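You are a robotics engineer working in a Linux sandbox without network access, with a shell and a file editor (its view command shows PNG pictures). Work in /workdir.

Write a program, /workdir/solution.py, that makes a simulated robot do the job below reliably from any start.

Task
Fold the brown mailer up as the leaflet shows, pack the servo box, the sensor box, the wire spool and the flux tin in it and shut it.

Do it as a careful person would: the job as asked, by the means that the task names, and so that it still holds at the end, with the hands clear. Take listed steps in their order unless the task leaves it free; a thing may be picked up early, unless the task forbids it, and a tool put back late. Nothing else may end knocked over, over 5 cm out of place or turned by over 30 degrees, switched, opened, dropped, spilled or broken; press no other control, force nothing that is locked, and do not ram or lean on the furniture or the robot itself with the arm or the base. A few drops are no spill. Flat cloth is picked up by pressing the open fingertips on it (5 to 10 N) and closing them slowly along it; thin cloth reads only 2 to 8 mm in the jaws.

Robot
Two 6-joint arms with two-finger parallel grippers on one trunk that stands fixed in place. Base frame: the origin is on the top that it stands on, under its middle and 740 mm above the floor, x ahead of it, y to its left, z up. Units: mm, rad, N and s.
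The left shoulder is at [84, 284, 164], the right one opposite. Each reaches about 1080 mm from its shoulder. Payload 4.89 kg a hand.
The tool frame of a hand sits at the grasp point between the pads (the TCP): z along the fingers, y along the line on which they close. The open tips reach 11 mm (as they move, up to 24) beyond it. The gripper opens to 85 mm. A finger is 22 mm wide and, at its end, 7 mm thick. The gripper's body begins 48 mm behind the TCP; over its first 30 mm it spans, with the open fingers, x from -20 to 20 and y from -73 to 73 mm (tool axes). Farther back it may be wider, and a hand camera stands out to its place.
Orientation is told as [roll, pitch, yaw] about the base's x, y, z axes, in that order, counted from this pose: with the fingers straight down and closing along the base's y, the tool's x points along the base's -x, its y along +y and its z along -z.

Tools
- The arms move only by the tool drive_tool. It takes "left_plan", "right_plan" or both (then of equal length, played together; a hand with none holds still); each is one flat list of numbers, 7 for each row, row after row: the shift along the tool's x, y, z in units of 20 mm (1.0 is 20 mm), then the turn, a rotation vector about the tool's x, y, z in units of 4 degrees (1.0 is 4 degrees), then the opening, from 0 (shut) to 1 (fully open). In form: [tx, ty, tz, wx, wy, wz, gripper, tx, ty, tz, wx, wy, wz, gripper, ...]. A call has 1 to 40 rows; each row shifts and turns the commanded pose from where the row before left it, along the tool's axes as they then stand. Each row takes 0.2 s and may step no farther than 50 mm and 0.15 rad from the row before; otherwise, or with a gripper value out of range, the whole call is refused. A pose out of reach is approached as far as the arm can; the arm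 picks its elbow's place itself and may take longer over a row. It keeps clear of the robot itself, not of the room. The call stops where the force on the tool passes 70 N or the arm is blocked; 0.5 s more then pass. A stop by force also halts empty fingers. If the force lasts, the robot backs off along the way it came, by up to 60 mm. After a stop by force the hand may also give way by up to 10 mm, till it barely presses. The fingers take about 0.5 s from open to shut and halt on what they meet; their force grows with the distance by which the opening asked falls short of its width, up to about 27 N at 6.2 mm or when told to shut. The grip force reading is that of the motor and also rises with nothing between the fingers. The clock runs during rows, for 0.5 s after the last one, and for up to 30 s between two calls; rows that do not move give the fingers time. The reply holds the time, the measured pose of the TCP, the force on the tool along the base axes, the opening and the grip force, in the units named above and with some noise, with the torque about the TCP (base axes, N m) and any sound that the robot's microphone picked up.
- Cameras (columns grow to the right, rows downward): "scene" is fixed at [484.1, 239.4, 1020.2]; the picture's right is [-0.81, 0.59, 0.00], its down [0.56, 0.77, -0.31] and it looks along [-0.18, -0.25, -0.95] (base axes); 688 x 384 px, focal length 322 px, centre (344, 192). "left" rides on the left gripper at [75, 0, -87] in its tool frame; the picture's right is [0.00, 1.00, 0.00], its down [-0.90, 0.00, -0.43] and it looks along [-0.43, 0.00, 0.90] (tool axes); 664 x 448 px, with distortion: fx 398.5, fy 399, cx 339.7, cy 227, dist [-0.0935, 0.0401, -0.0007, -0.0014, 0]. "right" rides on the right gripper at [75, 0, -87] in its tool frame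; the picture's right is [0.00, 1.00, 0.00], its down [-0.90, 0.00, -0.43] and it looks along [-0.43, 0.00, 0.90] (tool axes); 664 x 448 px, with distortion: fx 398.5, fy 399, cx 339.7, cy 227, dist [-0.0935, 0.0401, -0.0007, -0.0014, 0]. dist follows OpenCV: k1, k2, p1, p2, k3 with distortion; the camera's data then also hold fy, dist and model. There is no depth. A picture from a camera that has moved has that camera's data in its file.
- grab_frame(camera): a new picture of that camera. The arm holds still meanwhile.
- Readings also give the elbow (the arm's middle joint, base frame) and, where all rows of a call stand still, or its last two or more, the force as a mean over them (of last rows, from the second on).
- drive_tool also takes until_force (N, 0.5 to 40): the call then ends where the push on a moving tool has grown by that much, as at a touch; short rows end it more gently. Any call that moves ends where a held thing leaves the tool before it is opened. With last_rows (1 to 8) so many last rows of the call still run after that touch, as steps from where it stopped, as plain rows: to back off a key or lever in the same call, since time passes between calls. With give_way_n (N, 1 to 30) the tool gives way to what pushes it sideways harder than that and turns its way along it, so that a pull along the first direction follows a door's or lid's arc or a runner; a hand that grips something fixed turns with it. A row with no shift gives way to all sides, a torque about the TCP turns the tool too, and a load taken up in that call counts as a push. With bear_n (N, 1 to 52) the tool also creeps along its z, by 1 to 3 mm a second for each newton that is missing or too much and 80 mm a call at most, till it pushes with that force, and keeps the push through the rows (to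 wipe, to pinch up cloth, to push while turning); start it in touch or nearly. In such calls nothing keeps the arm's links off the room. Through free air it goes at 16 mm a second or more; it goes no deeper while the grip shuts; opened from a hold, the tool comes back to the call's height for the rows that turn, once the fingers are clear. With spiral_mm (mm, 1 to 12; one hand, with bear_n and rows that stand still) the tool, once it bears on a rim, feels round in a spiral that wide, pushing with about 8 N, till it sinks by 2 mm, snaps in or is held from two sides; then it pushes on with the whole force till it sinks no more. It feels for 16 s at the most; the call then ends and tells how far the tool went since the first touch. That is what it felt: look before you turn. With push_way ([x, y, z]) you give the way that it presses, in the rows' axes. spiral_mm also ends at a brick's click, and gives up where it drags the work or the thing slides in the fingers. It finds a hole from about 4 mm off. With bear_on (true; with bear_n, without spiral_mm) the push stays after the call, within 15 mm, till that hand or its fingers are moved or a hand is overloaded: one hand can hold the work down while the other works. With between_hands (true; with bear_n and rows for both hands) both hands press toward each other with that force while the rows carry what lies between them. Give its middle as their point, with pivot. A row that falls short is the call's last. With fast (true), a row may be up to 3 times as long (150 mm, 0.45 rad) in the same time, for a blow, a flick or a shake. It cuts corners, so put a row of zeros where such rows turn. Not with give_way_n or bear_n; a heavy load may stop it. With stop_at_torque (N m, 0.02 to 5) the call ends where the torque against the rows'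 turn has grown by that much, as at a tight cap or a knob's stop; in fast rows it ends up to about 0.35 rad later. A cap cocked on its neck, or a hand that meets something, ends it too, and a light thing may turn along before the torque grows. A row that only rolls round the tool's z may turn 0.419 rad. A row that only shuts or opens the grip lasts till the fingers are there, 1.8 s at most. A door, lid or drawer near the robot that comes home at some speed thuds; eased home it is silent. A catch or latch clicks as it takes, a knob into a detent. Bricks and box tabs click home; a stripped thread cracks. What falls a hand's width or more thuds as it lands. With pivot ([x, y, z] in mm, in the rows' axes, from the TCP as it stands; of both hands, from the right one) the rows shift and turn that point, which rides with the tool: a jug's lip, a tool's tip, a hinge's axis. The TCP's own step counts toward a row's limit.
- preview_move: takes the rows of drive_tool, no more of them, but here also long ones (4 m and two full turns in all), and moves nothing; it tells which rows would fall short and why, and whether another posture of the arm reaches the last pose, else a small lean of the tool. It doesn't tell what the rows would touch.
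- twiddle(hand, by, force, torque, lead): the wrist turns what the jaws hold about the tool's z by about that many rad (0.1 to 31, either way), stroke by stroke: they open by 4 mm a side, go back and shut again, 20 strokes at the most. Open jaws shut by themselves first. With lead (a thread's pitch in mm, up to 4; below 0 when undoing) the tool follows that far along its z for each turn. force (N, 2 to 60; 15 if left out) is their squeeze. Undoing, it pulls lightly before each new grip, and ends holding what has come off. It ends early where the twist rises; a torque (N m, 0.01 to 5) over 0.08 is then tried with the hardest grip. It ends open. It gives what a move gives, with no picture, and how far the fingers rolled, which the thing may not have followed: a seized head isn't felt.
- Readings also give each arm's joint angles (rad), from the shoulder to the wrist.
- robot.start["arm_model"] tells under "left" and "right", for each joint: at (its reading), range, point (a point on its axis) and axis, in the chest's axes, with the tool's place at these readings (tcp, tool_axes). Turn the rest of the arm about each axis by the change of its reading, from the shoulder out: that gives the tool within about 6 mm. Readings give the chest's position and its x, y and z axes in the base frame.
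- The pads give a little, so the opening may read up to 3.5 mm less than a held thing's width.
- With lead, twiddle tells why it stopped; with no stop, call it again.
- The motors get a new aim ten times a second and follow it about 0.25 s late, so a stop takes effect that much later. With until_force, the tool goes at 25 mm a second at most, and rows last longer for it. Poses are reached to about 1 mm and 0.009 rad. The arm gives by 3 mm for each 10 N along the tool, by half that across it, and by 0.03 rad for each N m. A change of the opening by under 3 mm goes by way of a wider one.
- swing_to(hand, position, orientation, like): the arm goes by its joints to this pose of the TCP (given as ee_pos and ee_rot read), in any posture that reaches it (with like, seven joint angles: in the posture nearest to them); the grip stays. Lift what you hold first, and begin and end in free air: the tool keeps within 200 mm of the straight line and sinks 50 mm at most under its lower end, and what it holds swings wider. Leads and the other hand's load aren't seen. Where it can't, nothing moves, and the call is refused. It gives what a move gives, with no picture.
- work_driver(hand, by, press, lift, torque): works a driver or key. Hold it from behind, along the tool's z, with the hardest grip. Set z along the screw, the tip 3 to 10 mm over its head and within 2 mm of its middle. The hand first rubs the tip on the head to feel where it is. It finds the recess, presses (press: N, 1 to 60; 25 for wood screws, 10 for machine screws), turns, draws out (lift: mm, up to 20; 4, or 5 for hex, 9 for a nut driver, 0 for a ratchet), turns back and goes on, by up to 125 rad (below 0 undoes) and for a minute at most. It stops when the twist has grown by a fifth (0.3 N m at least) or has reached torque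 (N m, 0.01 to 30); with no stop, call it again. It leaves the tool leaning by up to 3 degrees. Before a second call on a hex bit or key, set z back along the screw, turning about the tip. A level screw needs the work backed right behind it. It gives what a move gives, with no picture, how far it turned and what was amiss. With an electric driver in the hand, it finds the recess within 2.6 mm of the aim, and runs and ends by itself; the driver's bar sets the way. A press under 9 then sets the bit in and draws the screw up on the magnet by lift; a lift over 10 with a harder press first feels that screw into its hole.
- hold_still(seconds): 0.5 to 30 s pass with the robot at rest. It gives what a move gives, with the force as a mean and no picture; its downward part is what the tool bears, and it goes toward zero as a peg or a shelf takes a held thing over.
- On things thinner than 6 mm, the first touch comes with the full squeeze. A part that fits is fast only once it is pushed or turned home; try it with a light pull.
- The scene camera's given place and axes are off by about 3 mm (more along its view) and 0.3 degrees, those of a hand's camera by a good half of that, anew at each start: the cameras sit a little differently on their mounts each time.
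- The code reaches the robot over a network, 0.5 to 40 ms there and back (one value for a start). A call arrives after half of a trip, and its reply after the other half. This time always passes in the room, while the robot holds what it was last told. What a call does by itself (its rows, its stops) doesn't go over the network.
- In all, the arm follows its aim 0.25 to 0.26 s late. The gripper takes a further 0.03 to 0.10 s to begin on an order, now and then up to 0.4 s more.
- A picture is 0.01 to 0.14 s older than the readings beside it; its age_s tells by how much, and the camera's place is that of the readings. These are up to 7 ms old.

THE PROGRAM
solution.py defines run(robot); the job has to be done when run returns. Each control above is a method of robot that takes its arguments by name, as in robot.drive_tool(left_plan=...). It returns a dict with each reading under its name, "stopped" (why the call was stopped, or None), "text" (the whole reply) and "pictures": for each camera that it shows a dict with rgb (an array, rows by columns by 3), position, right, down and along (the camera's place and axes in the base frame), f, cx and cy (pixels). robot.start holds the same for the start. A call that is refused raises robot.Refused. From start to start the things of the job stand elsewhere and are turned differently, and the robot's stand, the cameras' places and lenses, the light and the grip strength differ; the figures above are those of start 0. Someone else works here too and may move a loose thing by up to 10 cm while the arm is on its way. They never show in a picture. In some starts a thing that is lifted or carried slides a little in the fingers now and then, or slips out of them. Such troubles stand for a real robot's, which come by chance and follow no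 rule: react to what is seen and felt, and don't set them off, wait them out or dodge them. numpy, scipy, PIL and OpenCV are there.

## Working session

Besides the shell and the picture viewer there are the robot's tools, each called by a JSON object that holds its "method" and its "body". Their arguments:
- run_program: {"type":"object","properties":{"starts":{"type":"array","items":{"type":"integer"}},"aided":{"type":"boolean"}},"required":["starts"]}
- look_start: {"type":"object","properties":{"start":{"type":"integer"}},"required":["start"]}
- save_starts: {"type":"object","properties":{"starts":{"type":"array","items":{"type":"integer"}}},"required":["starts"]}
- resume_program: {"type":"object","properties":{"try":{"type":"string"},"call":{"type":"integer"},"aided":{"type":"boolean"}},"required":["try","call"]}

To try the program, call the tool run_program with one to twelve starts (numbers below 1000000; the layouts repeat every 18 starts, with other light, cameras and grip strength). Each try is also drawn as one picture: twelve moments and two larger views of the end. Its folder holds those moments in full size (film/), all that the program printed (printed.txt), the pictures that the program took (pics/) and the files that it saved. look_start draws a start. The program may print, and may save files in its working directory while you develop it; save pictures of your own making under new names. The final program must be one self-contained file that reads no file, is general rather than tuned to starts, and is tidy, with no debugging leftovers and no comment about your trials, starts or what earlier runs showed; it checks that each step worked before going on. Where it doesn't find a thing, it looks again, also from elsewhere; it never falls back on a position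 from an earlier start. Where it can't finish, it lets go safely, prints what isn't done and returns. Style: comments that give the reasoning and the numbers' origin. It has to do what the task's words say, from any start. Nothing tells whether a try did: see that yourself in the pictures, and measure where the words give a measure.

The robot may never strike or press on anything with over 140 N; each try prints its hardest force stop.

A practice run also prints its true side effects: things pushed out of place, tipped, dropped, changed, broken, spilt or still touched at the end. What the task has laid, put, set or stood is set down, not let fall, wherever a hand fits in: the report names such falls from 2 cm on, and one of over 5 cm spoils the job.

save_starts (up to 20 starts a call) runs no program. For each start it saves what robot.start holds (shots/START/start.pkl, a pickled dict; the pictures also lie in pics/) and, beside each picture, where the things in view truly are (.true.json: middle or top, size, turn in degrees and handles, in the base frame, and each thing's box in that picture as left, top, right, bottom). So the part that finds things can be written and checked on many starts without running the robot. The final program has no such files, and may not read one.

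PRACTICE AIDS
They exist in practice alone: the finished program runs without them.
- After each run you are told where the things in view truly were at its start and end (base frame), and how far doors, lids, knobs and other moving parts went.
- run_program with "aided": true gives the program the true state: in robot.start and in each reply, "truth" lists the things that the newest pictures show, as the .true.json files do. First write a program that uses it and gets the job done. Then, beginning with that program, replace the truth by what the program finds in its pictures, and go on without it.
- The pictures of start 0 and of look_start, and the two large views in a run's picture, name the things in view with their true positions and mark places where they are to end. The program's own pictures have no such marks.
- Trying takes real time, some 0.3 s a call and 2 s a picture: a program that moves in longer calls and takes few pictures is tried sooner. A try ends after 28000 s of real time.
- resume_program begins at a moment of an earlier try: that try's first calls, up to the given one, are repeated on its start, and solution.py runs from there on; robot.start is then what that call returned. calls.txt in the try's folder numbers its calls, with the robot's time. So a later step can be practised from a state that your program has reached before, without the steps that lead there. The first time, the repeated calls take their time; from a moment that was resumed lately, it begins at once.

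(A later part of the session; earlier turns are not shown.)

```bash
cd /workdir; cat src/80_job.py src/72_look.py
```

```text
# ---------------------------------------------------------------------------- the job
STARTED = 11.0  # a flap that stands this steep lets the fingertips in under its rim
MOST_TRIES = 5


class Step:
    """A piece of folding: its task, the Worker's method that carries it out, and what Lookout.look is to expect after it."""

    def __init__(self, name, make_task, action, outcomes, limits):
        self.name, self.make_task, self.action, self.outcomes, self.limits = name, make_task, action, outcomes, limits

    def task(self):
        return self.make_task()


def side_name(s):
    return "right" if s > 0 else "left"


class Job(Worker):
    """Each stage of the leaflet lists the steps that the pictures show to be still open; they are done till none is left."""

    def __init__(self, robot):
        super().__init__(robot)
        self.tries, self.clicked, self.rng = collections.Counter(), {s: False for s in SIDES}, np.random.default_rng(2)

    def short(self, name, angle, good, enough):
        """Whether a step is due. After two tries, less will do."""
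        return angle < (good if self.tries[name] < 2 else enough)

    def pushes(self, dwell, tilt=0):
        return functools.partial(self.push, dwell=dwell, tilt=tilt)

    def wall_steps(self, F):
        """Flat card cannot be gripped, so each wall is first started by its outermost rim."""
        def ears(wall, value):
            return {(wall + " ear", s): value for s in SIDES}

        if F["front"] < STARTED:
            yield Step("start the front wall", lambda: Task(picks(F, ["front"], [(x, -WALL_Y - WALL_HEIGHT) for x in (-55, -32, 32, 55)],
                                                                  50, 15), ON_FLOOR), self.pick, [{"front": 22}], {"front": (0, 60)})
        elif self.short("fold the front wall", F["front"], 83, 76):
            yield Step("fold the front wall", lambda: Task(front_pushes(F), ON_FLOOR), self.pushes(10),
                       [{"front": 87, **ears("front", -10)}, {}], {"front": (0, 105), **ears("front", (-35, 10))})
        if F["back"] < 28 and F["back"] + F["lid"] + F["tuck"] < STARTED:
            yield Step("start the tuck flap", lambda: Task(picks(F, ["tuck"], [(x, TUCK_END) for x in (-30, 0, 30)], 55, 15), ON_LID),
                       self.pick, [{"tuck": 23}], {"tuck": (0, 60)})
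        elif F["back"] < 28:
            yield Step("raise the back wall", lambda: Task(back_raises(F), ON_FLOOR + ON_SIDE_FLAPS), self.pushes(2),
                       [{"back": 47}, {}], {"back": (0, 75), "lid": (-10, 25), "tuck": (0, 50)})
        elif self.short("fold the back wall", F["back"], 70, 62):
            yield Step("fold the back wall", lambda: Task(back_overbends(F), lid_stops(F), ("lid", "tuck")), self.pushes(10),
                       [{"back": 80, "lid": -29, **ears("back", -7)}, {}],
                       {"back": (30, 100), "lid": (-50, 20), "tuck": (0, 50), **ears("back", (-35, 10))})

    def ear_steps(self, F):
        for s, wall in itertools.product(SIDES, ("back", "front")):
            ear, name = (wall + " ear", s), f"fold the {side_name(s)} {wall} ear"
            if self.short(name, F[ear], 79, 70):
                yield Step(name, lambda ear=ear: Task(ear_pushes(F, ear), ON_FRONT), self.pushes(10), [{ear: 87}, {}],
                           {ear: (-25, 115), wall: (F[wall] - 14, F[wall] + 6)})

    def side_steps(self, F):
        """One side is finished before the other is begun, for its double wall is what keeps the box square."""
        for s in sorted(SIDES, key=lambda s: -F["outer", s]):
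            outer, top, inner = double_wall(s)[:3]
            name, caught = f"roll the {side_name(s)} side in", latched(F, -s)
            if latched(F, s) and (self.clicked[s] or self.tries[name] >= 3):
                continue
            if F[outer] < 25 and F[top] < 25:
                yield Step(f"raise the {side_name(s)} side", lambda s=s: Task(side_raises(F, s), ON_DOUBLE_WALL[-s] if caught else ON_FRONT, tilt=s),
                           self.pushes(3, s), [{outer: 47}, {}], {outer: (0, 90)})
            else:
                moves = (side_rolls if F[top] + F[inner] < 50 else side_rerolls)({**F, "back": 90}, s)
                holds = (ON_DOUBLE_WALL[-s],) if caught else (ear_clamps(F, -s), [("back ear", -s)])
                yield Step(name, lambda moves=moves, holds=holds: Task(moves, *holds), functools.partial(self.latch, s=s),
                           [{**{panel: 90 for panel in double_wall(s)}, "back": 89}, {outer: 51, top: 53, inner: 64}, {}],
                           {outer: (20, 95), top: (0, 100), inner: (0, 110), "back": (65, 95)})
            if F[outer] > 25:
                return

    def latch(self, hand, move, s):
        """The tabs click as they drop into their slots."""
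        clicks = self.arms.clicks
        self.roll(hand, move)
        self.clicked[s] = self.arms.clicks > clicks
        self.let_go()

    def wing_steps(self, F):
        for s in SIDES:
            wing, name = ("wing", s), f"fold the {side_name(s)} wing"
            if F["lid"] < 30 and self.short(name, F[wing], 87, 82):
                yield Step(name, lambda s=s: Task(wing_pushes(F, s), tuck_clamps(F), ["tuck"]), self.pushes(10),
                           [{wing: 93}, {}], {wing: (-10, 130)})

    def lid_steps(self, F):
        holds = wall_top_holds(1) + wall_top_holds(-1), double_wall(1) + double_wall(-1)
        shut = [{"lid": 90, "tuck": 90}, {"lid": 55, "tuck": 70}, {}], {"lid": (-40, 95), "tuck": (20, 130)}
        if F["lid"] < 30 and self.short("bend the tuck flap", F["tuck"], 45, 35):
            yield Step("bend the tuck flap", lambda: Task(tuck_bends(F), *holds), functools.partial(self.bend, dwell=8),
                       [{"tuck": 58}, {}], {"tuck": (10, 110), "lid": (F["lid"] - 14, F["lid"] + 25)})
        elif F["lid"] < 72:
            yield Step("tuck the lid in", lambda: Task(lid_sweeps(F), *holds), self.tuck_in, *shut)
        elif self.short("press the lid down", F["lid"], 87.5, 85):
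            yield Step("press the lid down", lambda: Task(lid_presses(F)), self.press_shut, *shut)

    def next_step(self, steps, slides, mishaps):
        """The first step that the hands can do in comfort; failing that, the mailer is slid, and None is returned.
        The more often that was done already, the less comfort is asked for."""
        merits = []
        if mishaps == 3 and not slides and self.make_room(steps[0].task, elsewhere=True):
            return None
        for step in steps:
            step.task.shake(self.rng, 2 * max(mishaps, self.tries[step.name] - 1))
            merits.append((step.task.staff(self.room, self.mailer, self.holding) or [-np.inf])[0] - step.task.ideal)
            if merits[-1] > -(7 if self.mailer.folds["front"] > 70 else 12) - 4 * slides:
                return step
        if slides < 8 and any(self.make_room(step.task) for step in steps):
            return None
        if not np.nanmax(merits + [-np.inf]) > -np.inf:
            raise Trouble(f"the hands find no way to {steps[0].name}")
        return steps[np.nanargmax(merits)]

    def fold(self, stage):
        slides = mishaps = 0
        while steps := list(stage(self.mailer.folds)):
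            if self.tries[steps[0].name] >= MOST_TRIES:
                raise Trouble(f"{MOST_TRIES} tries to {steps[0].name} failed")
            begun = None
            try:
                step = self.next_step([step for step in steps if self.tries[step.name] < MOST_TRIES], slides, mishaps)
                slides = 0 if step else slides + 1
                if step:
                    hand, move = self.prepare(step.task)
                    print(step.name)
                    begun, self.tries[step.name] = step, self.tries[step.name] + 1
                    step.action(hand, move)
                    self.look(step.outcomes, step.limits)
                    mishaps = 0
            except Trouble as trouble:
                mishaps += 1
                if mishaps > MOST_TRIES:
                    raise
                print(f"({trouble})")
                self.retreat()
                self.look(*((begun.outcomes[::-1], begun.limits) if begun else ()), place=8.0)

    def in_place(self, thing, tolerance):
        if thing.place is None:
            return False
        off = self.mailer.from_base(np.r_[thing.place[:2], 0])[:2] - thing.spot
        askew = 0 if thing.round else wrap(thing.place[2] - self.mailer.yaw, 180)
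        return length(off) + abs(askew) / 3 < tolerance

    def fetch(self, thing, mishaps):
        """Bring one thing into the box."""
        self.let_go()
        upright = self.best_grasp(thing, thing.grips())
        if thing.foot != CARD and (upright is None or upright.merit < -4):
            self.bring_out(thing)
        task = Task(stowings(self.mailer.folds, thing.spot, 90 if thing.round else 0, thing.width))
        grasps = {hand: self.best_grasp(thing, thing.grips(), [hand]) for hand in HANDS}
        hands = [hand for hand in HANDS if grasps[hand]]
        whims = {hand: self.rng.uniform(0, 5 * mishaps) for hand in hands}
        if not hands:
            raise Trouble(f"no hand gets at the {thing.name}")

        def ways():
            staffings = [task.staff(self.room, self.mailer, None, [hand]) for hand in hands]
            return sorted(filter(None, staffings), key=lambda way: whims[way[1]] - way[0] - grasps[way[1]].merit)

        if thing.foot != CARD and (not ways() or ways()[0][0] < task.ideal - 7):
            self.make_room(task, hands)
        self.let_go()
        if not ways():
            raise Trouble("no hand gets into the box")
        _, hand, move, _ = ways()[0]
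        self.clear_away(OTHER[hand], self.swept(hand, move))
        self.pick_up(thing, thing.grips(), hand)
        self.stow(hand, move, thing)

    def put_back(self, thing):
        """A thing that is still in a hand goes back to where it was taken from."""
        with contextlib.suppress(Surprise):
            if self.arms.carrying:
                self.check_load(thing)
                self.set_down(thing)

    def pack(self, thing):
        print(f"pack the {thing.name}")
        for attempt in range(2 * MOST_TRIES):
            try:
                if thing.place is None:
                    self.search(thing)
                self.fetch(thing, attempt)
            except Trouble as trouble:
                print(f"({trouble})")
                self.retreat()
                self.put_back(thing)
                self.look(place=6.0)
                self.search(thing)
            thing.packed = self.in_place(thing, 7 + 2 * attempt)
            if thing.packed:
                return
        raise Trouble(f"the {thing.name} does not get to its place")

    def stand_clear(self):
        self.let_go()
        for hand in HANDS:
            with contextlib.suppress(Trouble):
                self.park(hand, (self.mailer.origin[None] + BOX_HEIGHT / 2 * EZ, np.array([110.0])))

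    def work(self):
        self.survey()
        for stage in (self.wall_steps, self.ear_steps, self.side_steps):
            self.fold(stage)
        for thing in self.things:
            self.pack(thing)
        self.fold(self.wing_steps)
        self.fold(self.lid_steps)
        # The lid has to stay shut with the hands off it.
        self.stand_clear()
        self.arms.wait(5)
        self.look(limits={"lid": (30, 95)})
        self.fold(self.lid_steps)
        self.stand_clear()


def run(robot):
    job = Job(robot)
    try:
        job.work()
        print("The mailer is folded, packed and shut.")
    except (Trouble, robot.Refused) as trouble:
        print(f"Not finished: {trouble}.")
        print("Not packed:", ", ".join(thing.name for thing in job.things if not thing.packed) or "nothing")
        print("The mailer is not known to be shut.")
        with contextlib.suppress(Trouble, robot.Refused):
            if job.mailer:
                job.retreat()

# ---------------------------------------------------------------------------- looking
CAMERA_PLACE, CAMERA_AXES = np.array([75.0, 0, -87]), unit([[0, 1, 0], [-0.9, 0, -0.43], [-0.43, 0, 0.9]])
CAMERA_FIELD = np.array([0.78, 0.53])  # tangents of half a picture's width and height
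GAZE = unit([-0.23, 0, 0.97])  # the middle of what the fingers leave free of the picture, in tool axes
VIEW_TOOLS = np.array([tool_axes(side, lean, side + aside) for side in range(0, 360, 30)
                       for lean, aside in ((0, 0), (18, 0), (35, 0), (-15, 0), (25, 90), (25, -90))])
SEEN, HINTED = 0.42, 0.2  # scores of a thing that is plainly seen, and of a trace that is worth a closer look


def latched(folds, s):
    """A side flap that is rolled in but not caught springs out to about 50 degrees."""
    return folds["outer", s] > 78 and folds["top", s] > 55


class Lookout(Bench):
    """Keeps track of the room, the mailer and the things to pack."""

    def __init__(self, robot):
        super().__init__(robot)
        self.mounts = {camera: np.zeros(6) for camera in CAMERA_SLOTS}
        self.things, self.leaflet, self.board = things_to_pack(), None, None

    def view(self, camera, picture=None):
        balls, radii = zip(*[self.arms.balls(hand) for hand in HANDS])
        return View(picture or self.arms.picture(camera), np.vstack(balls), np.concatenate(radii), camera).corrected(self.mounts[camera])

    def of_mailer(self, view):
        """The board and the leaflet's drawings are as brown as the mailer."""
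        return view.without(self.leaflet.corners()).without(self.board.corners(BOARD_TOP / 2))

    def view_from_best(self, target, distances, doubt, hands=HANDS):
        """Take a free hand to a viewpoint, and a picture from there. doubt(hand, eye, axes, shown) is what
        a viewpoint would leave open, where shown(points) tells which of some points it sees."""
        arms, R = self.arms, np.tile(VIEW_TOOLS, (len(distances), 1, 1))
        eyes = target - np.repeat(distances, len(VIEW_TOOLS))[:, None] * (R @ GAZE)
        p, options, rated = eyes - R @ CAMERA_PLACE, [], []
        for hand in hands:
            if not self.holding or self.holding[0] != hand:
                q, reach = inverse_kinematics(hand, p, R)
                some = np.flatnonzero(reach > 0)
                costs = (length((q[some] - arms.joints(hand)) * JOINT_SWEEP) / 600
                         - comfort(self.slack_function(hand, arms.opening[hand])(q[some]) - 5))
                options += [(cost, hand, i, q[i]) for cost, i in zip(costs, some) if np.isfinite(cost)]
        for cost, hand, i, q in sorted(options, key=lambda option: option[0])[:90]:
            if len(rated) > 9 and cost > min(rated)[0]:
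                break
            own, other = self.room.arm_slack(hand, q, arms.opening[hand])[1:], arms.balls(OTHER[hand])
            balls, radii = np.vstack([own[0], other[0], MAST_BALLS[:, :3]]), np.r_[own[1], other[1], MAST_BALLS[:, 3]]
            axes = CAMERA_AXES @ R[i].T

            def shown(points):
                rays = unit(points - eyes[i])
                framed = (np.abs(rays @ axes[:2].T) < (rays @ axes[2])[:, None] * CAMERA_FIELD).all(1)
                return framed & ~hidden(eyes[i], rays, balls, radii + 5)
            rated.append((cost + doubt(hand, eyes[i], axes, shown), hand, i))
        for detours, count in ((False, 10), (True, 3)):
            for _, hand, i in sorted(rated)[:count]:
                path = self.path_to(hand, p[i], R[i], arms.opening[hand], detours=detours)
                if path:
                    arms.follow(hand, path, rest=2)
                    return self.view(hand)
        raise Trouble("no hand gets to where it could look")

    def view_points(self, points, distances, facing=EZ):
        return self.view_from_best(points.mean(0), distances, lambda hand, eye, axes, shown: 12 * (1 - shown(points).mean())
                                   + 4 * (1 - unit(eye - points.mean(0)) @ facing))

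    def view_mailer(self, state, information, wanted, distances=(300, 380), hands=HANDS):
        """A view from where the standard deviations of a state would come closest to the wanted ones."""
        rims = Rims(state)
        weights = 0.3 + np.minimum(length(rims.motions[3:]).T @ (1 / wanted[3:SHAPE]), 1)

        def doubt(hand, eye, axes, shown):
            visible = shown(rims.points)
            return ((sigmas(information + rims.promise(hand, eye, axes, visible)) / wanted) ** 2).sum() + 3 * (1 - visible.mean())
        return self.of_mailer(self.view_from_best(weights @ rims.points / weights.sum(), distances, doubt, hands))

    def find_room(self, views, margin):
        """Returns whether all was plainly seen. The leaflet and the board are taken so much bigger than they are."""
        table = find_table(views)
        leaflet, leaflet_score = find_leaflet(views, table)
        self.leaflet = leaflet_slab(leaflet)
        views = [view.without(self.leaflet.corners()) for view in views]
        blank, blank_score = find_blank(views, table)
        self.mailer = Mailer(*blank)
        board, board_score = find_board(views, table, self.mailer)
        self.board = Slab([*board[:2], BOARD_TOP / 2], turn(EZ, board[2]), centred(BOARD), BOARD_TOP / 2)
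        loaded_board = Slab([*board[:2], 13], self.board.axes, centred(BOARD), 14)
        self.room = Room(table, walls_by(table, leaflet, board), [self.leaflet.grown(margin), loaded_board.grown(margin / 4)])
        return min(leaflet_score, blank_score, board_score) > 0.25

    def survey(self):
        """A first guess at the room from the start's pictures is enough to go and look at its parts."""
        views = [self.view(camera, picture) for camera, picture in self.arms.robot.start["pictures"].items()]
        self.find_room(views, 40)
        for distances in ((450, 550), (350, 620), (400, 500)):
            for points, facing in ((self.board.corners(), EZ), (self.leaflet.corners(), self.leaflet.axes[:, 2]),
                                   (self.mailer.origin + rim_points(FLAT) @ self.mailer.axes.T, EZ)):
                with contextlib.suppress(Trouble):
                    views.append(self.view_points(np.vstack([points, points.mean(0)]), distances, facing))
            views.append(self.view("scene"))
            if self.find_room(views, 0):
                break
            self.find_room(views, 40)
            views = views[-8:]
        else:
            raise Trouble("the blank, the board or the leaflet was not found")
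        self.calibrate()
        for view in views:
            self.note_things(view)

    def calibrate(self):
        """The flat blank, seen from several sides, tells how the hands' cameras sit on their mounts."""
        state, views = state_of(self.mailer), []
        spread, wanted = spreads(30, 0.01, 0.65), spreads(1.0, np.inf, 0.16)
        wanted[CAMERA_SLOTS["scene"]] = np.inf
        fit = Fit(state, np.diag(spread ** -2.0), spread, 1.0)
        for hand in HANDS:
            with contextlib.suppress(Trouble):
                self.clear_away(OTHER[hand], (self.mailer.origin + np.outer([100, 250, 400], EZ), np.full(3, 170.0)))
            for _ in range(3):
                with contextlib.suppress(Trouble):
                    view = self.view_mailer(state, fit.information, wanted, (240, 360), [hand])
                    alone = self.judge([view], [state], {}, spreads(15, 0.01))
                    if alone.match < 0.7:
                        continue
                    # Pictures from before someone moved the blank are of no use any more.
                    views = views * bool(length((alone.state - state)[:3] * [1, 1, 3]) < 14) + [view]
                    state[:3] = alone.state[:3] if len(views) == 1 else state[:3]
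                    fit = refined(views, state, state, spread, (8, 6, 4, 2.5, 2, 2))
                    state[:3], self.mailer = fit.state[:3], self.mailer.moved(*fit.state[:3])
        if not views:
            raise Trouble("the blank cannot be made out")
        self.mounts.update({hand: fit.state[CAMERA_SLOTS[hand]] for hand in HANDS})

    def judge(self, views, guesses, limits, spread):
        """The best fit near the guessed states; if that is poor, someone may have moved the mailer."""
        fit = fitted(views, guesses, limits, spread)
        if fit.match < 0.8 or stray_share(views, fit.state) > 0.12:
            wide, spread = views + [self.of_mailer(self.view("scene"))], np.r_[10, 10, 4, spread[3:]]
            other = fitted(views, [relocated(wide, guess, 120, 24) for guess in guesses[:2]], limits, spread)
            fit = (fit, other)[np.argmax(likeness(wide, np.array([fit.state, other.state]), 6.0) + [3, 0])]
        return fit

    def spread(self, place, creases, limits=()):
        """A prior for the present state. A latched side holds its own creases and its ears fast."""
        fast = {name: 0.05 for s in SIDES if latched(self.mailer.folds, s) for name in double_wall(s)}
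        return spreads(place, creases, special={**fast, **{name: 12 for name in limits}})

    def adopt(self, state):
        mailer = mailer_of(state)
        self.mailer = mailer.folded({name: 90.0 for s in SIDES if latched(mailer.folds, s) for name in double_wall(s)})

    def look(self, outcomes=({},), limits=None, place=4.0):
        """See what became of the mailer. Outcomes are likely changes of its folds, the likeliest first;
        limits are the ranges of the creases that may have changed, the one that matters most first."""
        limits, guesses = limits or {}, [state_of(self.mailer.folded(changes)) for changes in outcomes]
        self.adopt(guesses[0])
        spread, views = self.spread(place, 2.0, limits), []
        wanted = spreads(0.9, np.inf, np.inf, {name: 5 if i else 2 for i, name in enumerate(limits)})
        wanted[CAMERA_SLOTS["scene"]] = np.inf
        fit = Fit(guesses[0], np.diag(spread ** -2.0), spread, 0.0)
        for _ in range(3):
            views.append(self.view_mailer(fit.state, fit.information, wanted))
            fit = self.judge(views, guesses, limits, spread)
            self.adopt(fit.state)
            if fit.match > 0.75 and (fit.sigma < 2.6 * wanted).all():
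                return
        if fit.match < 0.55:
            raise Trouble("the mailer cannot be made out")

    def glance(self, hand):
        """Check and sharpen what is known of the mailer, from where a hand is about to go in."""
        view, before = self.view(hand), state_of(self.mailer)
        fit = self.judge([self.of_mailer(view)], [before], {}, self.spread(3.0, 1.5))
        self.adopt(fit.state)
        if length((fit.state - before)[:3] * [1, 1, 2]) > 14 or fit.match < 0.5:
            raise Surprise("the mailer is not as it was")
        return view

    def support(self, point):
        """The height of what a thing at this point would stand on; None off the table."""
        if (np.abs(self.mailer.from_base(point)[:2]) < [SIDE_X, WALL_Y]).all():
            return CARD
        if self.board.distance(point * [1, 1, 0] + EZ) < 3:
            return BOARD_TOP
        return 0.0 if self.room.on_table(point) > 0 else None

    def note_things(self, view, things=None, enough=SEEN):
        """Take over the places of those things that a view shows, and return them. Off the board they are obstacles of their own."""
        view, found = view.without(self.leaflet.corners()), []
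        for thing in things or self.things:
            score, place, foot = thing.sought(view, self.support)
            if score > enough:
                if thing.place is not None:  # a box looks the same when turned by half, a round thing always
                    place[2] = thing.place[2] + (0 if thing.round else wrap(place[2] - thing.place[2], 180))
                thing.place, thing.foot = place, foot
                found.append(thing)
        self.room.things[2:] = [thing.slab() for thing in self.things if thing.place is not None and not thing.foot]
        return found

    def search(self, thing):
        """Look for a thing: where it was, wherever the scene camera has a trace of it, and then all over the table."""
        def targets():
            if thing.place is not None:
                yield thing.slab().origin, 110
            yield self.board.origin, 150
            yield self.mailer.origin, 120
            if self.note_things(self.view("scene"), [thing], HINTED):
                yield thing.slab().origin, 60
            spots = [self.room.table.at(x, y) for x in (-280, 0, 280) for y in (-450, -150, 150, 450)]
            yield from [(spot, 170) for spot in sorted(spots, key=lambda spot: length(spot - self.board.origin))]

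        for middle, radius in targets():
            with contextlib.suppress(Trouble):
                points = middle + np.vstack([ring(radius, 0, 8), ring(radius / 3, 0, 8)])
                view = self.view_points(points, (330, 420))
                if thing in self.note_things(view, [other for other in self.things if other is thing or not other.packed]):
                    return
        raise Trouble(f"the {thing.name} was not found")
```

```bash
cd /workdir; cat src/56_fit.py src/58_things.py
```

```text
# ---------------------------------------------------------------------------- fitting the mailer
# A state is x, y, one angle for each panel (that of the floor is the mailer's yaw), and for each
# camera the shift and the turn by which it sits otherwise on its mount than it is thought to.
NAMES = list(PANELS)
SLOT = {name: 2 + i for i, name in enumerate(NAMES)}
SHAPE = 2 + len(NAMES)
CAMERA_SLOTS = {camera: SHAPE + 6 * i + np.arange(6) for i, camera in enumerate(HANDS + ("scene",))}
CREASE_AXES = np.array([EZ if parent is None else (way[1], -way[0], 0) for parent, _, way, _ in PANELS.values()])
LABEL_CORNER = np.array([-220, -120])


def state_of(mailer):
    return np.r_[mailer.place, [mailer.folds[name] for name in NAMES[1:]], np.zeros(18)]


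def mailer_of(state):
    return Mailer(*state[:3], {**FLAT, **dict(zip(NAMES[1:], state[3:]))})


def spreads(place, creases, hand_cameras=0.1, special=()):
    """Standard deviations for a state. Cameras are rated against the scene camera's 3 mm and 0.3 degrees."""
    spread = np.r_[place, place, place / 2.5, np.full(SHAPE - 3, creases),
                   np.outer([hand_cameras, hand_cameras, 1], [3, 3, 3, 0.3, 0.3, 0.3]).ravel()]
    for name, value in dict(special).items():
        spread[SLOT[name]] = value
    return spread


def panel_frames(states):
    """The origins and axes that fold_up gives the panels, for an array of states."""
    axes = Rotation.from_rotvec((np.radians(states[:, 2:SHAPE, None]) * CREASE_AXES).reshape(-1, 3)).as_matrix()
    axes = axes.reshape(len(states), len(NAMES), 3, 3)
    origins = np.full(axes.shape[:3], CARD / 2)
    origins[:, 0, :2] = states[:, :2]
    for i, (parent, crease, _, _) in enumerate(PANELS.values()):
        if parent:
            j = NAMES.index(parent)
            axes[:, i] = axes[:, j] @ axes[:, i]
            origins[:, i] = origins[:, j] + (axes[:, j] - axes[:, i]) @ [*crease, 0]
    return origins, axes


def _labels():
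    """Which panel each square mm of the blank belongs to."""
    points = np.stack(np.meshgrid(*[np.arange(n) + 0.5 for n in (440, 402)], [0], indexing="ij"), -1)[:, :, 0]
    points += [*LABEL_CORNER, CARD / 2]
    labels = np.full(points.shape[:2], -1, np.int8)
    for i, slab in enumerate(fold_up(FLAT).values()):
        labels[slab.distance(points) < 0] = i
    return labels


LABELS = _labels()


def label_at(x, y):
    return LABELS[(x - LABEL_CORNER[0]).clip(0, 439).astype(int), (y - LABEL_CORNER[1]).clip(0, 401).astype(int)]


class Spots:
    """Points on the panels, each with a way along its rim and one out over it."""

    def __init__(self, rows):
        rows = np.array(rows, float)
        self.panel, self.cut = rows[:, 0].astype(int), rows[:, 7] > 0
        self.vectors = np.dstack([rows[:, 1:7].reshape(-1, 3, 2), np.zeros((len(rows), 3))])
        self.first = np.searchsorted(self.panel, np.arange(len(NAMES) + 1))

    def placed(self, origins, axes):
        """The points, both their ways and their panels' normals, for arrays of panel frames."""
        vectors = np.concatenate([self.vectors[a:b] @ np.swapaxes(axes[:, i, None], -1, -2)
                                  for i, (a, b) in enumerate(zip(self.first, self.first[1:]))], 1)
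        return origins[:, self.panel] + vectors[:, :, 0], vectors[:, :, 1], vectors[:, :, 2], axes[..., 2][:, self.panel]


def _rim_spots(spacing):
    rows = []
    for i, (name, slab) in enumerate(fold_up(FLAT).items()):
        kin = [NAMES.index(other) for other in NAMES if PANELS[other][0] == name or PANELS[name][0] == other]
        for a, b, out in zip(slab.outline, np.roll(slab.outline, -1, 0), slab.normals):
            count = max(round(length(b - a) / spacing), 1)
            for x, y in a + np.outer((np.arange(count) + 0.5) / count, b - a):
                notch, tab = name == "front" and abs(x) < 14 and y < -100, abs(x) > INNER_END - 1 and 15 < abs(y) < 45
                if not notch and not tab:
                    rows.append((i, x, y, *unit(b - a), *out, label_at(*([x, y] + 1.5 * out)) not in kin))
    return Spots(rows)


def _face_spots(spacing):
    grid = np.array(list(itertools.product(np.arange(-210, 211, spacing), np.arange(-105, 277, spacing))), float)
    return Spots([(i, x, y, 1, 0, 0, 1, 0) for i in range(len(NAMES)) for x, y in grid[label_at(*grid.T) == i]])


RIMS, FACES = _rim_spots(13.0), _face_spots(20)


class Sighting:
    """How the rims lie before an eye, for arrays of panel frames: the outermost line of each, the way
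    across it, and whether it shows against the room (clear) or as a cut edge against other card (inner)."""

    def __init__(self, eye, origins, axes):
        points, along, out, normals = RIMS.placed(origins, axes)
        rays = points - eye
        self.range = length(rays)
        across = np.cross(along, rays / self.range[..., None])
        self.weight = length(across)
        self.across = across * (np.where(_dot(across, out) < 0, -1, 1) / (self.weight + 1e-9))[..., None]
        facing = _dot(normals, self.across)
        self.corner = points + normals * (CARD / 2 * np.sign(facing))[..., None]
        self.cut_width = CARD * np.abs(facing) * (_dot(out, rays) < 0)
        # What would a ray meet that just misses the rim?
        probes = (self.corner + 3.5 * self.across - eye).astype(np.float32)
        seen_from = np.einsum("bpi,bpij->jbp", eye - origins, axes).astype(np.float32)[:, :, None]
        ways = probes @ np.transpose(axes, (3, 0, 2, 1)).astype(np.float32)
        with np.errstate(divide="ignore", invalid="ignore"):
            share = np.nan_to_num(-seen_from[2] / ways[2]).clip(-9, 9)
        met = (label_at(*(seen_from[:2] + share * ways[:2])) == np.arange(len(NAMES))) & (share > 0)
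        behind = (np.where(met, share, np.inf).min(-1) - 1) * self.range
        self.clear = np.isinf(behind)
        self.inner = ~self.clear & (behind > -3) & RIMS.cut


def face_evidence(views, origins, axes):
    """How much of the card, in spots, lies on brown and how much on other colours."""
    points, _, _, normals = FACES.placed(origins, axes)
    on_brown = off_brown = 0
    for view in views:
        brown, _, free = view.read_card(points)
        seen = free * np.abs(_dot(normals, unit(points - view.eye)))
        on_brown, off_brown = on_brown + _dot(seen, brown), off_brown + _dot(seen, 1 - brown)
    return on_brown, off_brown


def stray_share(views, state):
    on_brown, off_brown = face_evidence(views, *panel_frames(state[None]))
    return off_brown[0] / (on_brown[0] + off_brown[0] + 10)


def likeness(views, states, reach=3.5):
    """Scores of states: each rim counts for them where it shows within this reach, and against them where it does not."""
    frames = panel_frames(states)
    total = -1.5 * face_evidence(views, *frames)[1]
    for view in views:
        seen = Sighting(view.eye, *frames)
        inside, outside, middle = [view.read_card(seen.corner + by[..., None] * seen.across)
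                                   for by in (np.array(-reach), np.array(reach), -seen.cut_width / 2)]
        signs = seen.clear * (inside[0] - outside[0] - 0.35) + seen.inner * (ramp(middle[1], 0.03, 0.13) - 0.4)
        total += (signs * seen.weight * np.minimum(inside[2], outside[2])).sum(1)
    return total


class Rims:
    """The rim spots for one state, and how they move for a unit of each of its numbers."""
    ERROR = 3.0  # mm for one spot; the errors along a rim go together, so it is set well above the scatter

    def __init__(self, state):
        origins, axes = panel_frames(state + 0.01 * np.eye(SHAPE + 1, len(state), -1))
        points = RIMS.placed(origins, axes)[0]
        self.frames, self.points, self.motions = (origins[:1], axes[:1]), points[0], (points[1:] - points[0]) / 0.01

    def slopes(self, camera, eye, axes, across):
        """How far each spot seems to move across its rim for a unit of each number of the state."""
        slopes = np.zeros((SHAPE + 18, len(across)))
        slopes[:SHAPE] = _dot(self.motions, across)
        slopes[CAMERA_SLOTS[camera]] = -np.vstack([axes @ across.T, np.radians(axes @ np.cross(self.points - eye, across).T)])
        return slopes

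    def promise(self, camera, eye, axes, shown):
        """The information that a picture from there would bring, if it showed these spots."""
        seen = Sighting(eye, *self.frames)
        slopes = self.slopes(camera, eye, axes, seen.across[0])
        return slopes * (shown * seen.weight[0] * (seen.clear[0] + 0.25 * seen.inner[0]) / self.ERROR ** 2) @ slopes.T

    def measure(self, view, reach):
        """The normal equations that pull the spots onto the nearest edges in a picture, and
        how much of the outline was found there and how much should have been."""
        seen = Sighting(view.eye, *self.frames)
        use = np.flatnonzero(seen.clear[0] | seen.inner[0])
        clear, across, pixel = seen.clear[0, use], seen.across[0, use], np.median(seen.range) / view.focal[0]
        step = max(0.5, pixel / 2)
        offsets = np.arange(-3 - int(1.5 * reach / step), 4 + int(1.5 * reach / step)) * step
        middle = seen.corner[0, use] - across * (~clear * seen.cut_width[0, use] / 2)[:, None]
        brown, contrast, free = view.read_card(middle[:, None] + offsets[:, None] * across[:, None])
        signs, offsets = np.where(clear[:, None], brown[:, :-4] - brown[:, 4:], np.sqrt(contrast[:, 2:-2] / 0.2)), offsets[2:-2]
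        peak = (signs * np.exp(-0.5 * (offsets / (1.5 * reach)) ** 2)).argmax(1)
        height = signs[np.arange(len(use)), peak]
        near = np.maximum(signs - 0.7 * height[:, None], 0) * (np.abs(offsets - offsets[peak, None]) < 4.1 * step)
        miss = near @ offsets / (near.sum(1) + 1e-9)
        shown = seen.weight[0, use] * (free.min(1) > 0.9)
        trust = ramp(height, 0.4, 0.65) / (1 + (miss / (0.6 * reach)) ** 2)
        weight = shown * trust * np.where(clear, 1, 0.4) / (self.ERROR ** 2 + (2 * pixel) ** 2)
        slopes = self.slopes(view.camera, view.eye, view.axes, seen.across[0])[:, use]
        return (slopes * weight @ slopes.T, slopes @ (weight * miss),
                (shown * clear) @ np.column_stack([ramp(height, 0.3, 0.5), np.ones(len(use))]))


Fit = collections.namedtuple("Fit", "state information sigma match")


def sigmas(information):
    return np.sqrt(np.diag(np.linalg.inv(information)))


def refined(views, state, expected, spread, reaches=(6, 4, 2.5, 2)):
    """Gauss-Newton steps against a prior. A fit's match is the share of its outline that the pictures bear out."""
    for reach in reaches:
        rims = Rims(state)
        matrix, pull, found = map(sum, zip(*[rims.measure(view.corrected(state[CAMERA_SLOTS[view.camera]]), reach) for view in views]))
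        matrix = matrix + np.diag(spread ** -2.0)
        state = state + np.linalg.solve(matrix, pull + (expected - state) / spread ** 2)
    return Fit(state, matrix, sigmas(matrix), (found[0] + 3) / (found[1] + 3))


def scanned(views, state, name, limits):
    """The state with the best angle for one crease; a panel that hangs on it may turn along or keep its direction."""
    slot, options = SLOT[name], []
    child = [SLOT[other] for other in NAMES if PANELS[other][0] == name and PANELS[other][2] == PANELS[name][2]]
    lever = length(Rims(state).motions[slot]).max()  # mm for a degree
    for angle in np.r_[state[slot], np.arange(limits[name][0], limits[name][1] + 1, 5 / lever)]:
        options.append(state.copy())
        options[-1][slot] = angle
        if child and NAMES[child[0] - 2] in limits and abs(angle - state[slot]) < 25:
            options.append(options[-1].copy())
            options[-1][child] -= angle - state[slot]
    options = np.array(options)
    return options[np.argmax(likeness(views, options) - 0.01 * length(options - state))]


def fitted(views, guesses, limits, spread):
    """The best fit that starts from one of some guessed states. The creases in limits are searched over
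    their whole ranges, all else only within the prior's spread."""
    fits = []
    for guess in guesses:
        state = guess.copy()
        state[:3] = refined(views, guess, guess, spreads(spread[0], 0.01), (8, 5)).state[:3]
        for name in sorted(limits, key=NAMES.index) * min(len(limits), 2):
            state = scanned(views, state, name, limits)
        searched = np.isin(np.arange(len(state)), [SLOT[name] for name in limits])
        fits.append(refined(views, state, np.where(searched, state, guess), spread))
    return fits[np.argmax(likeness(views, np.array([fit.state for fit in fits]), 2.5))]


def relocated(views, state, reach, swivel):
    """The state at the place, within so many mm and degrees, where the mailer best fits the pictures."""
    def states(places):
        return np.column_stack([places, np.tile(state[3:], (len(places), 1))])

    steps = np.arange(-reach, reach + 1, 12.0)
    places = state[:3] + np.array(list(itertools.product(steps, steps, np.arange(-swivel, swivel + 1, 8.0))))
    spots = FACES.placed(*panel_frames(states(np.zeros((1, 3)))))[0][0, ::2]
    scores = np.zeros(len(places))
    for some, view in itertools.product(np.array_split(np.arange(len(places)), len(places) // 500 + 1), views):
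        scores[some] += view.read((view.brown - 0.7) * view.free, placed(places[some], spots)[0]).sum(1)
    starts = []
    for _ in range(3):
        starts.append(places[scores.argmax()])
        scores[length((places - starts[-1]) * [1, 1, 2]) < 30] = -np.inf
    return states(max((climb(lambda p: likeness(views, states(p), 7.0), start, (6, 6, 3), 2) for start in starts),
                      key=lambda found: found[1])[0][None])[0]

# ---------------------------------------------------------------------------- the things to pack
def ring(radius, z, count=20):
    return np.array([radius * heading(angle) + z * EZ for angle in np.arange(count) * 360 / count])


def frame(half_x, half_y, z):
    corners = np.array(rectangle(-half_x, half_x, -half_y, half_y))
    points = np.linspace(corners, np.roll(corners, -1, 0), 6, endpoint=False).reshape(-1, 2)
    return np.column_stack([points, np.full(len(points), z)])


class Thing:
    """A small box or a round thing, known by its colour: a hue and a least saturation in the plane of a
    View's two ratios. Its marks are rings of points that have to show that colour, or must not."""

    def __init__(self, name, size, hue, saturation, spot, coloured=None):
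        self.name, self.size, self.hue, self.saturation, self.spot = name, np.array(size, float), hue, saturation, spot
        self.round, self.width, self.height = coloured is not None, size[0], size[2]
        self.place, self.foot, self.packed = None, BOARD_TOP, False
        if self.round:  # only a ring of the top, between two radii, has the colour
            inner, outer = coloured
            marks = [(ring(outer - 1.5, self.height), 1), (ring(outer + 1.5, self.height), -1)]
            marks += [(ring(inner + 1.5, self.height), 1), (ring(inner - 1.5, self.height), -1)] * (inner > 0)
        else:
            marks = [(frame(*(self.size[:2] / 2 - 1.5 * sign), z), sign) for sign in SIDES for z in (0, self.height)]
        self.marks = np.vstack([points for points, _ in marks])
        self.signs = np.concatenate([np.full(len(points), sign) for points, sign in marks])

    def slab(self):
        outline = ring(self.width / 2, 0, 12)[:, :2] if self.round else centred(self.size)
        return Slab([*self.place[:2], self.foot + self.height / 2], turn(EZ, self.place[2]), outline, self.height / 2)

    def grips(self, leans=(0,)):
        """Ways to grip this thing, as (the camera's heading from the thing's own, lean toward it, width).
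        Only an upright grip over a box's length is of use in the mailer."""
        sides = [(camera, self.width) for camera in (range(0, 360, 20) if self.round else (90, -90))]
        sides += [(camera, self.size[1]) for camera in (0, 180) if any(leans) and not self.round]
        return [(camera, lean, width) for camera, width in sides for lean in leans]

    def gripped(self, camera, lean, width):
        """The tool's pose for a grip. Leaning pads reach past the middle, so that their lowest corners are there."""
        side = self.place[2] + camera
        R = tool_axes(side, lean, side)
        tips = np.r_[self.place[:2], self.foot + GRIP_HEIGHT + TIP[0] * abs(R[2, 0])] - 0.7 * TIP[0] * np.sign(lean) * heading(side)
        return tips - tip_reach(width) * R[:, 2], R

    def colour(self, view, pixel):
        """Where a view has this thing's colour, with the white label of a box filled in; a pixel is so many mm."""
        a, b = view.ratios[..., 0], view.ratios[..., 1]
        off_hue = np.abs(wrap(np.degrees(np.arctan2(b, a)) - self.hue[0]))
        image = ramp(off_hue, 1.3 * self.hue[1], self.hue[1]) * ramp(np.hypot(a, b), 0.8 * self.saturation, 1.2 * self.saturation)
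        image = (image * view.free).astype(np.float32)
        return image if self.round else cv2.morphologyEx(image, cv2.MORPH_CLOSE, np.ones((int(9 / pixel) * 2 + 1,) * 2))

    def scores(self, view, image, points):
        """For arrays of marks: the share of the coloured ones that show the colour, less that of the others."""
        values, free = view.read_all([image, view.free], points)
        shares = [(values * free)[..., side].sum(-1) / np.maximum(free[..., side].sum(-1), 0.6 * side.sum())
                  for side in (self.signs > 0, self.signs < 0)]
        return shares[0] - shares[1]

    def sought(self, view, support):
        """The best (score, place, foot) in a view. support gives the height of what lies under a point, or None off the table."""
        def on_plane(pixel, z):
            ray = (pixel - view.centre) / view.focal @ view.axes[:2] + view.axes[2]
            return view.eye + ray * (z - view.eye[2]) / min(ray[2], -0.05)

        pixel = length(on_plane(view.centre, self.height) - view.eye) / view.focal[0]
        image, best = self.colour(view, pixel), (0.0, None, None)
        _, _, sizes, middles = cv2.connectedComponentsWithStats((image > 0.5).astype(np.uint8))
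        blobs = [i for i in np.argsort(-sizes[:, 4]) if i and sizes[i, 4] * pixel ** 2 > 80]
        for middle in middles[blobs[:5]]:
            foot = support(on_plane(middle, self.height + CARD))
            if foot is None:
                continue
            start = on_plane(middle, foot + self.height * (1 if self.round else 0.6))[:2]
            places = [np.r_[start, yaw] for yaw in ([0] if self.round else range(0, 180, 45))]
            for blur in (3.0, 0.8):
                soft = cv2.GaussianBlur(image, (0, 0), max(blur / pixel, 0.5))
                score, place = max((climb(lambda p: self.scores(view, soft, placed(p, self.marks)[0] + foot * EZ), place,
                                          blur * np.array([1, 1, 0 if self.round else 3]), 2)[::-1] for place in places),
                                   key=lambda found: found[0])
                places = [place]
            best = max(best, (score, place, foot), key=lambda found: found[0])
        return best

    def slide_in(self, view, p, R):
        """How far this thing lies off the middle of the upright fingers that hold it, along the tool's x."""
        image, slides = self.colour(view, 0.3), np.arange(-14, 14.1, 0.5)
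        marks = p - (tip_reach(self.width) + GRIP_HEIGHT) * EZ + self.marks @ np.array([R[:, 1], R[:, 0], EZ])
        scores = self.scores(view, cv2.GaussianBlur(image, (0, 0), 3), marks + slides[:, None, None] * R[:, 0])
        return slides[np.argmax(scores - 0.005 * np.abs(slides))]


def things_to_pack():
    """The boxes lie side by side in the middle of the floor and go in first, for the fingers need
    the room at their ends; the round things then stand there, and are held from front and back."""
    return [Thing("servo box", (52, 36, 18), (43, 28), 0.36, (0, -18)),
            Thing("sensor box", (50, 34, 17), (180, 24), 0.42, (0, 26)),
            Thing("wire spool", (38, 38, 18), (-99, 13), 0.55, (-51, 1), coloured=(13.7, 19)),
            Thing("flux tin", (39, 39, 17), (-42, 17), 0.33, (51, 1), coloured=(0, 17.7))]
```

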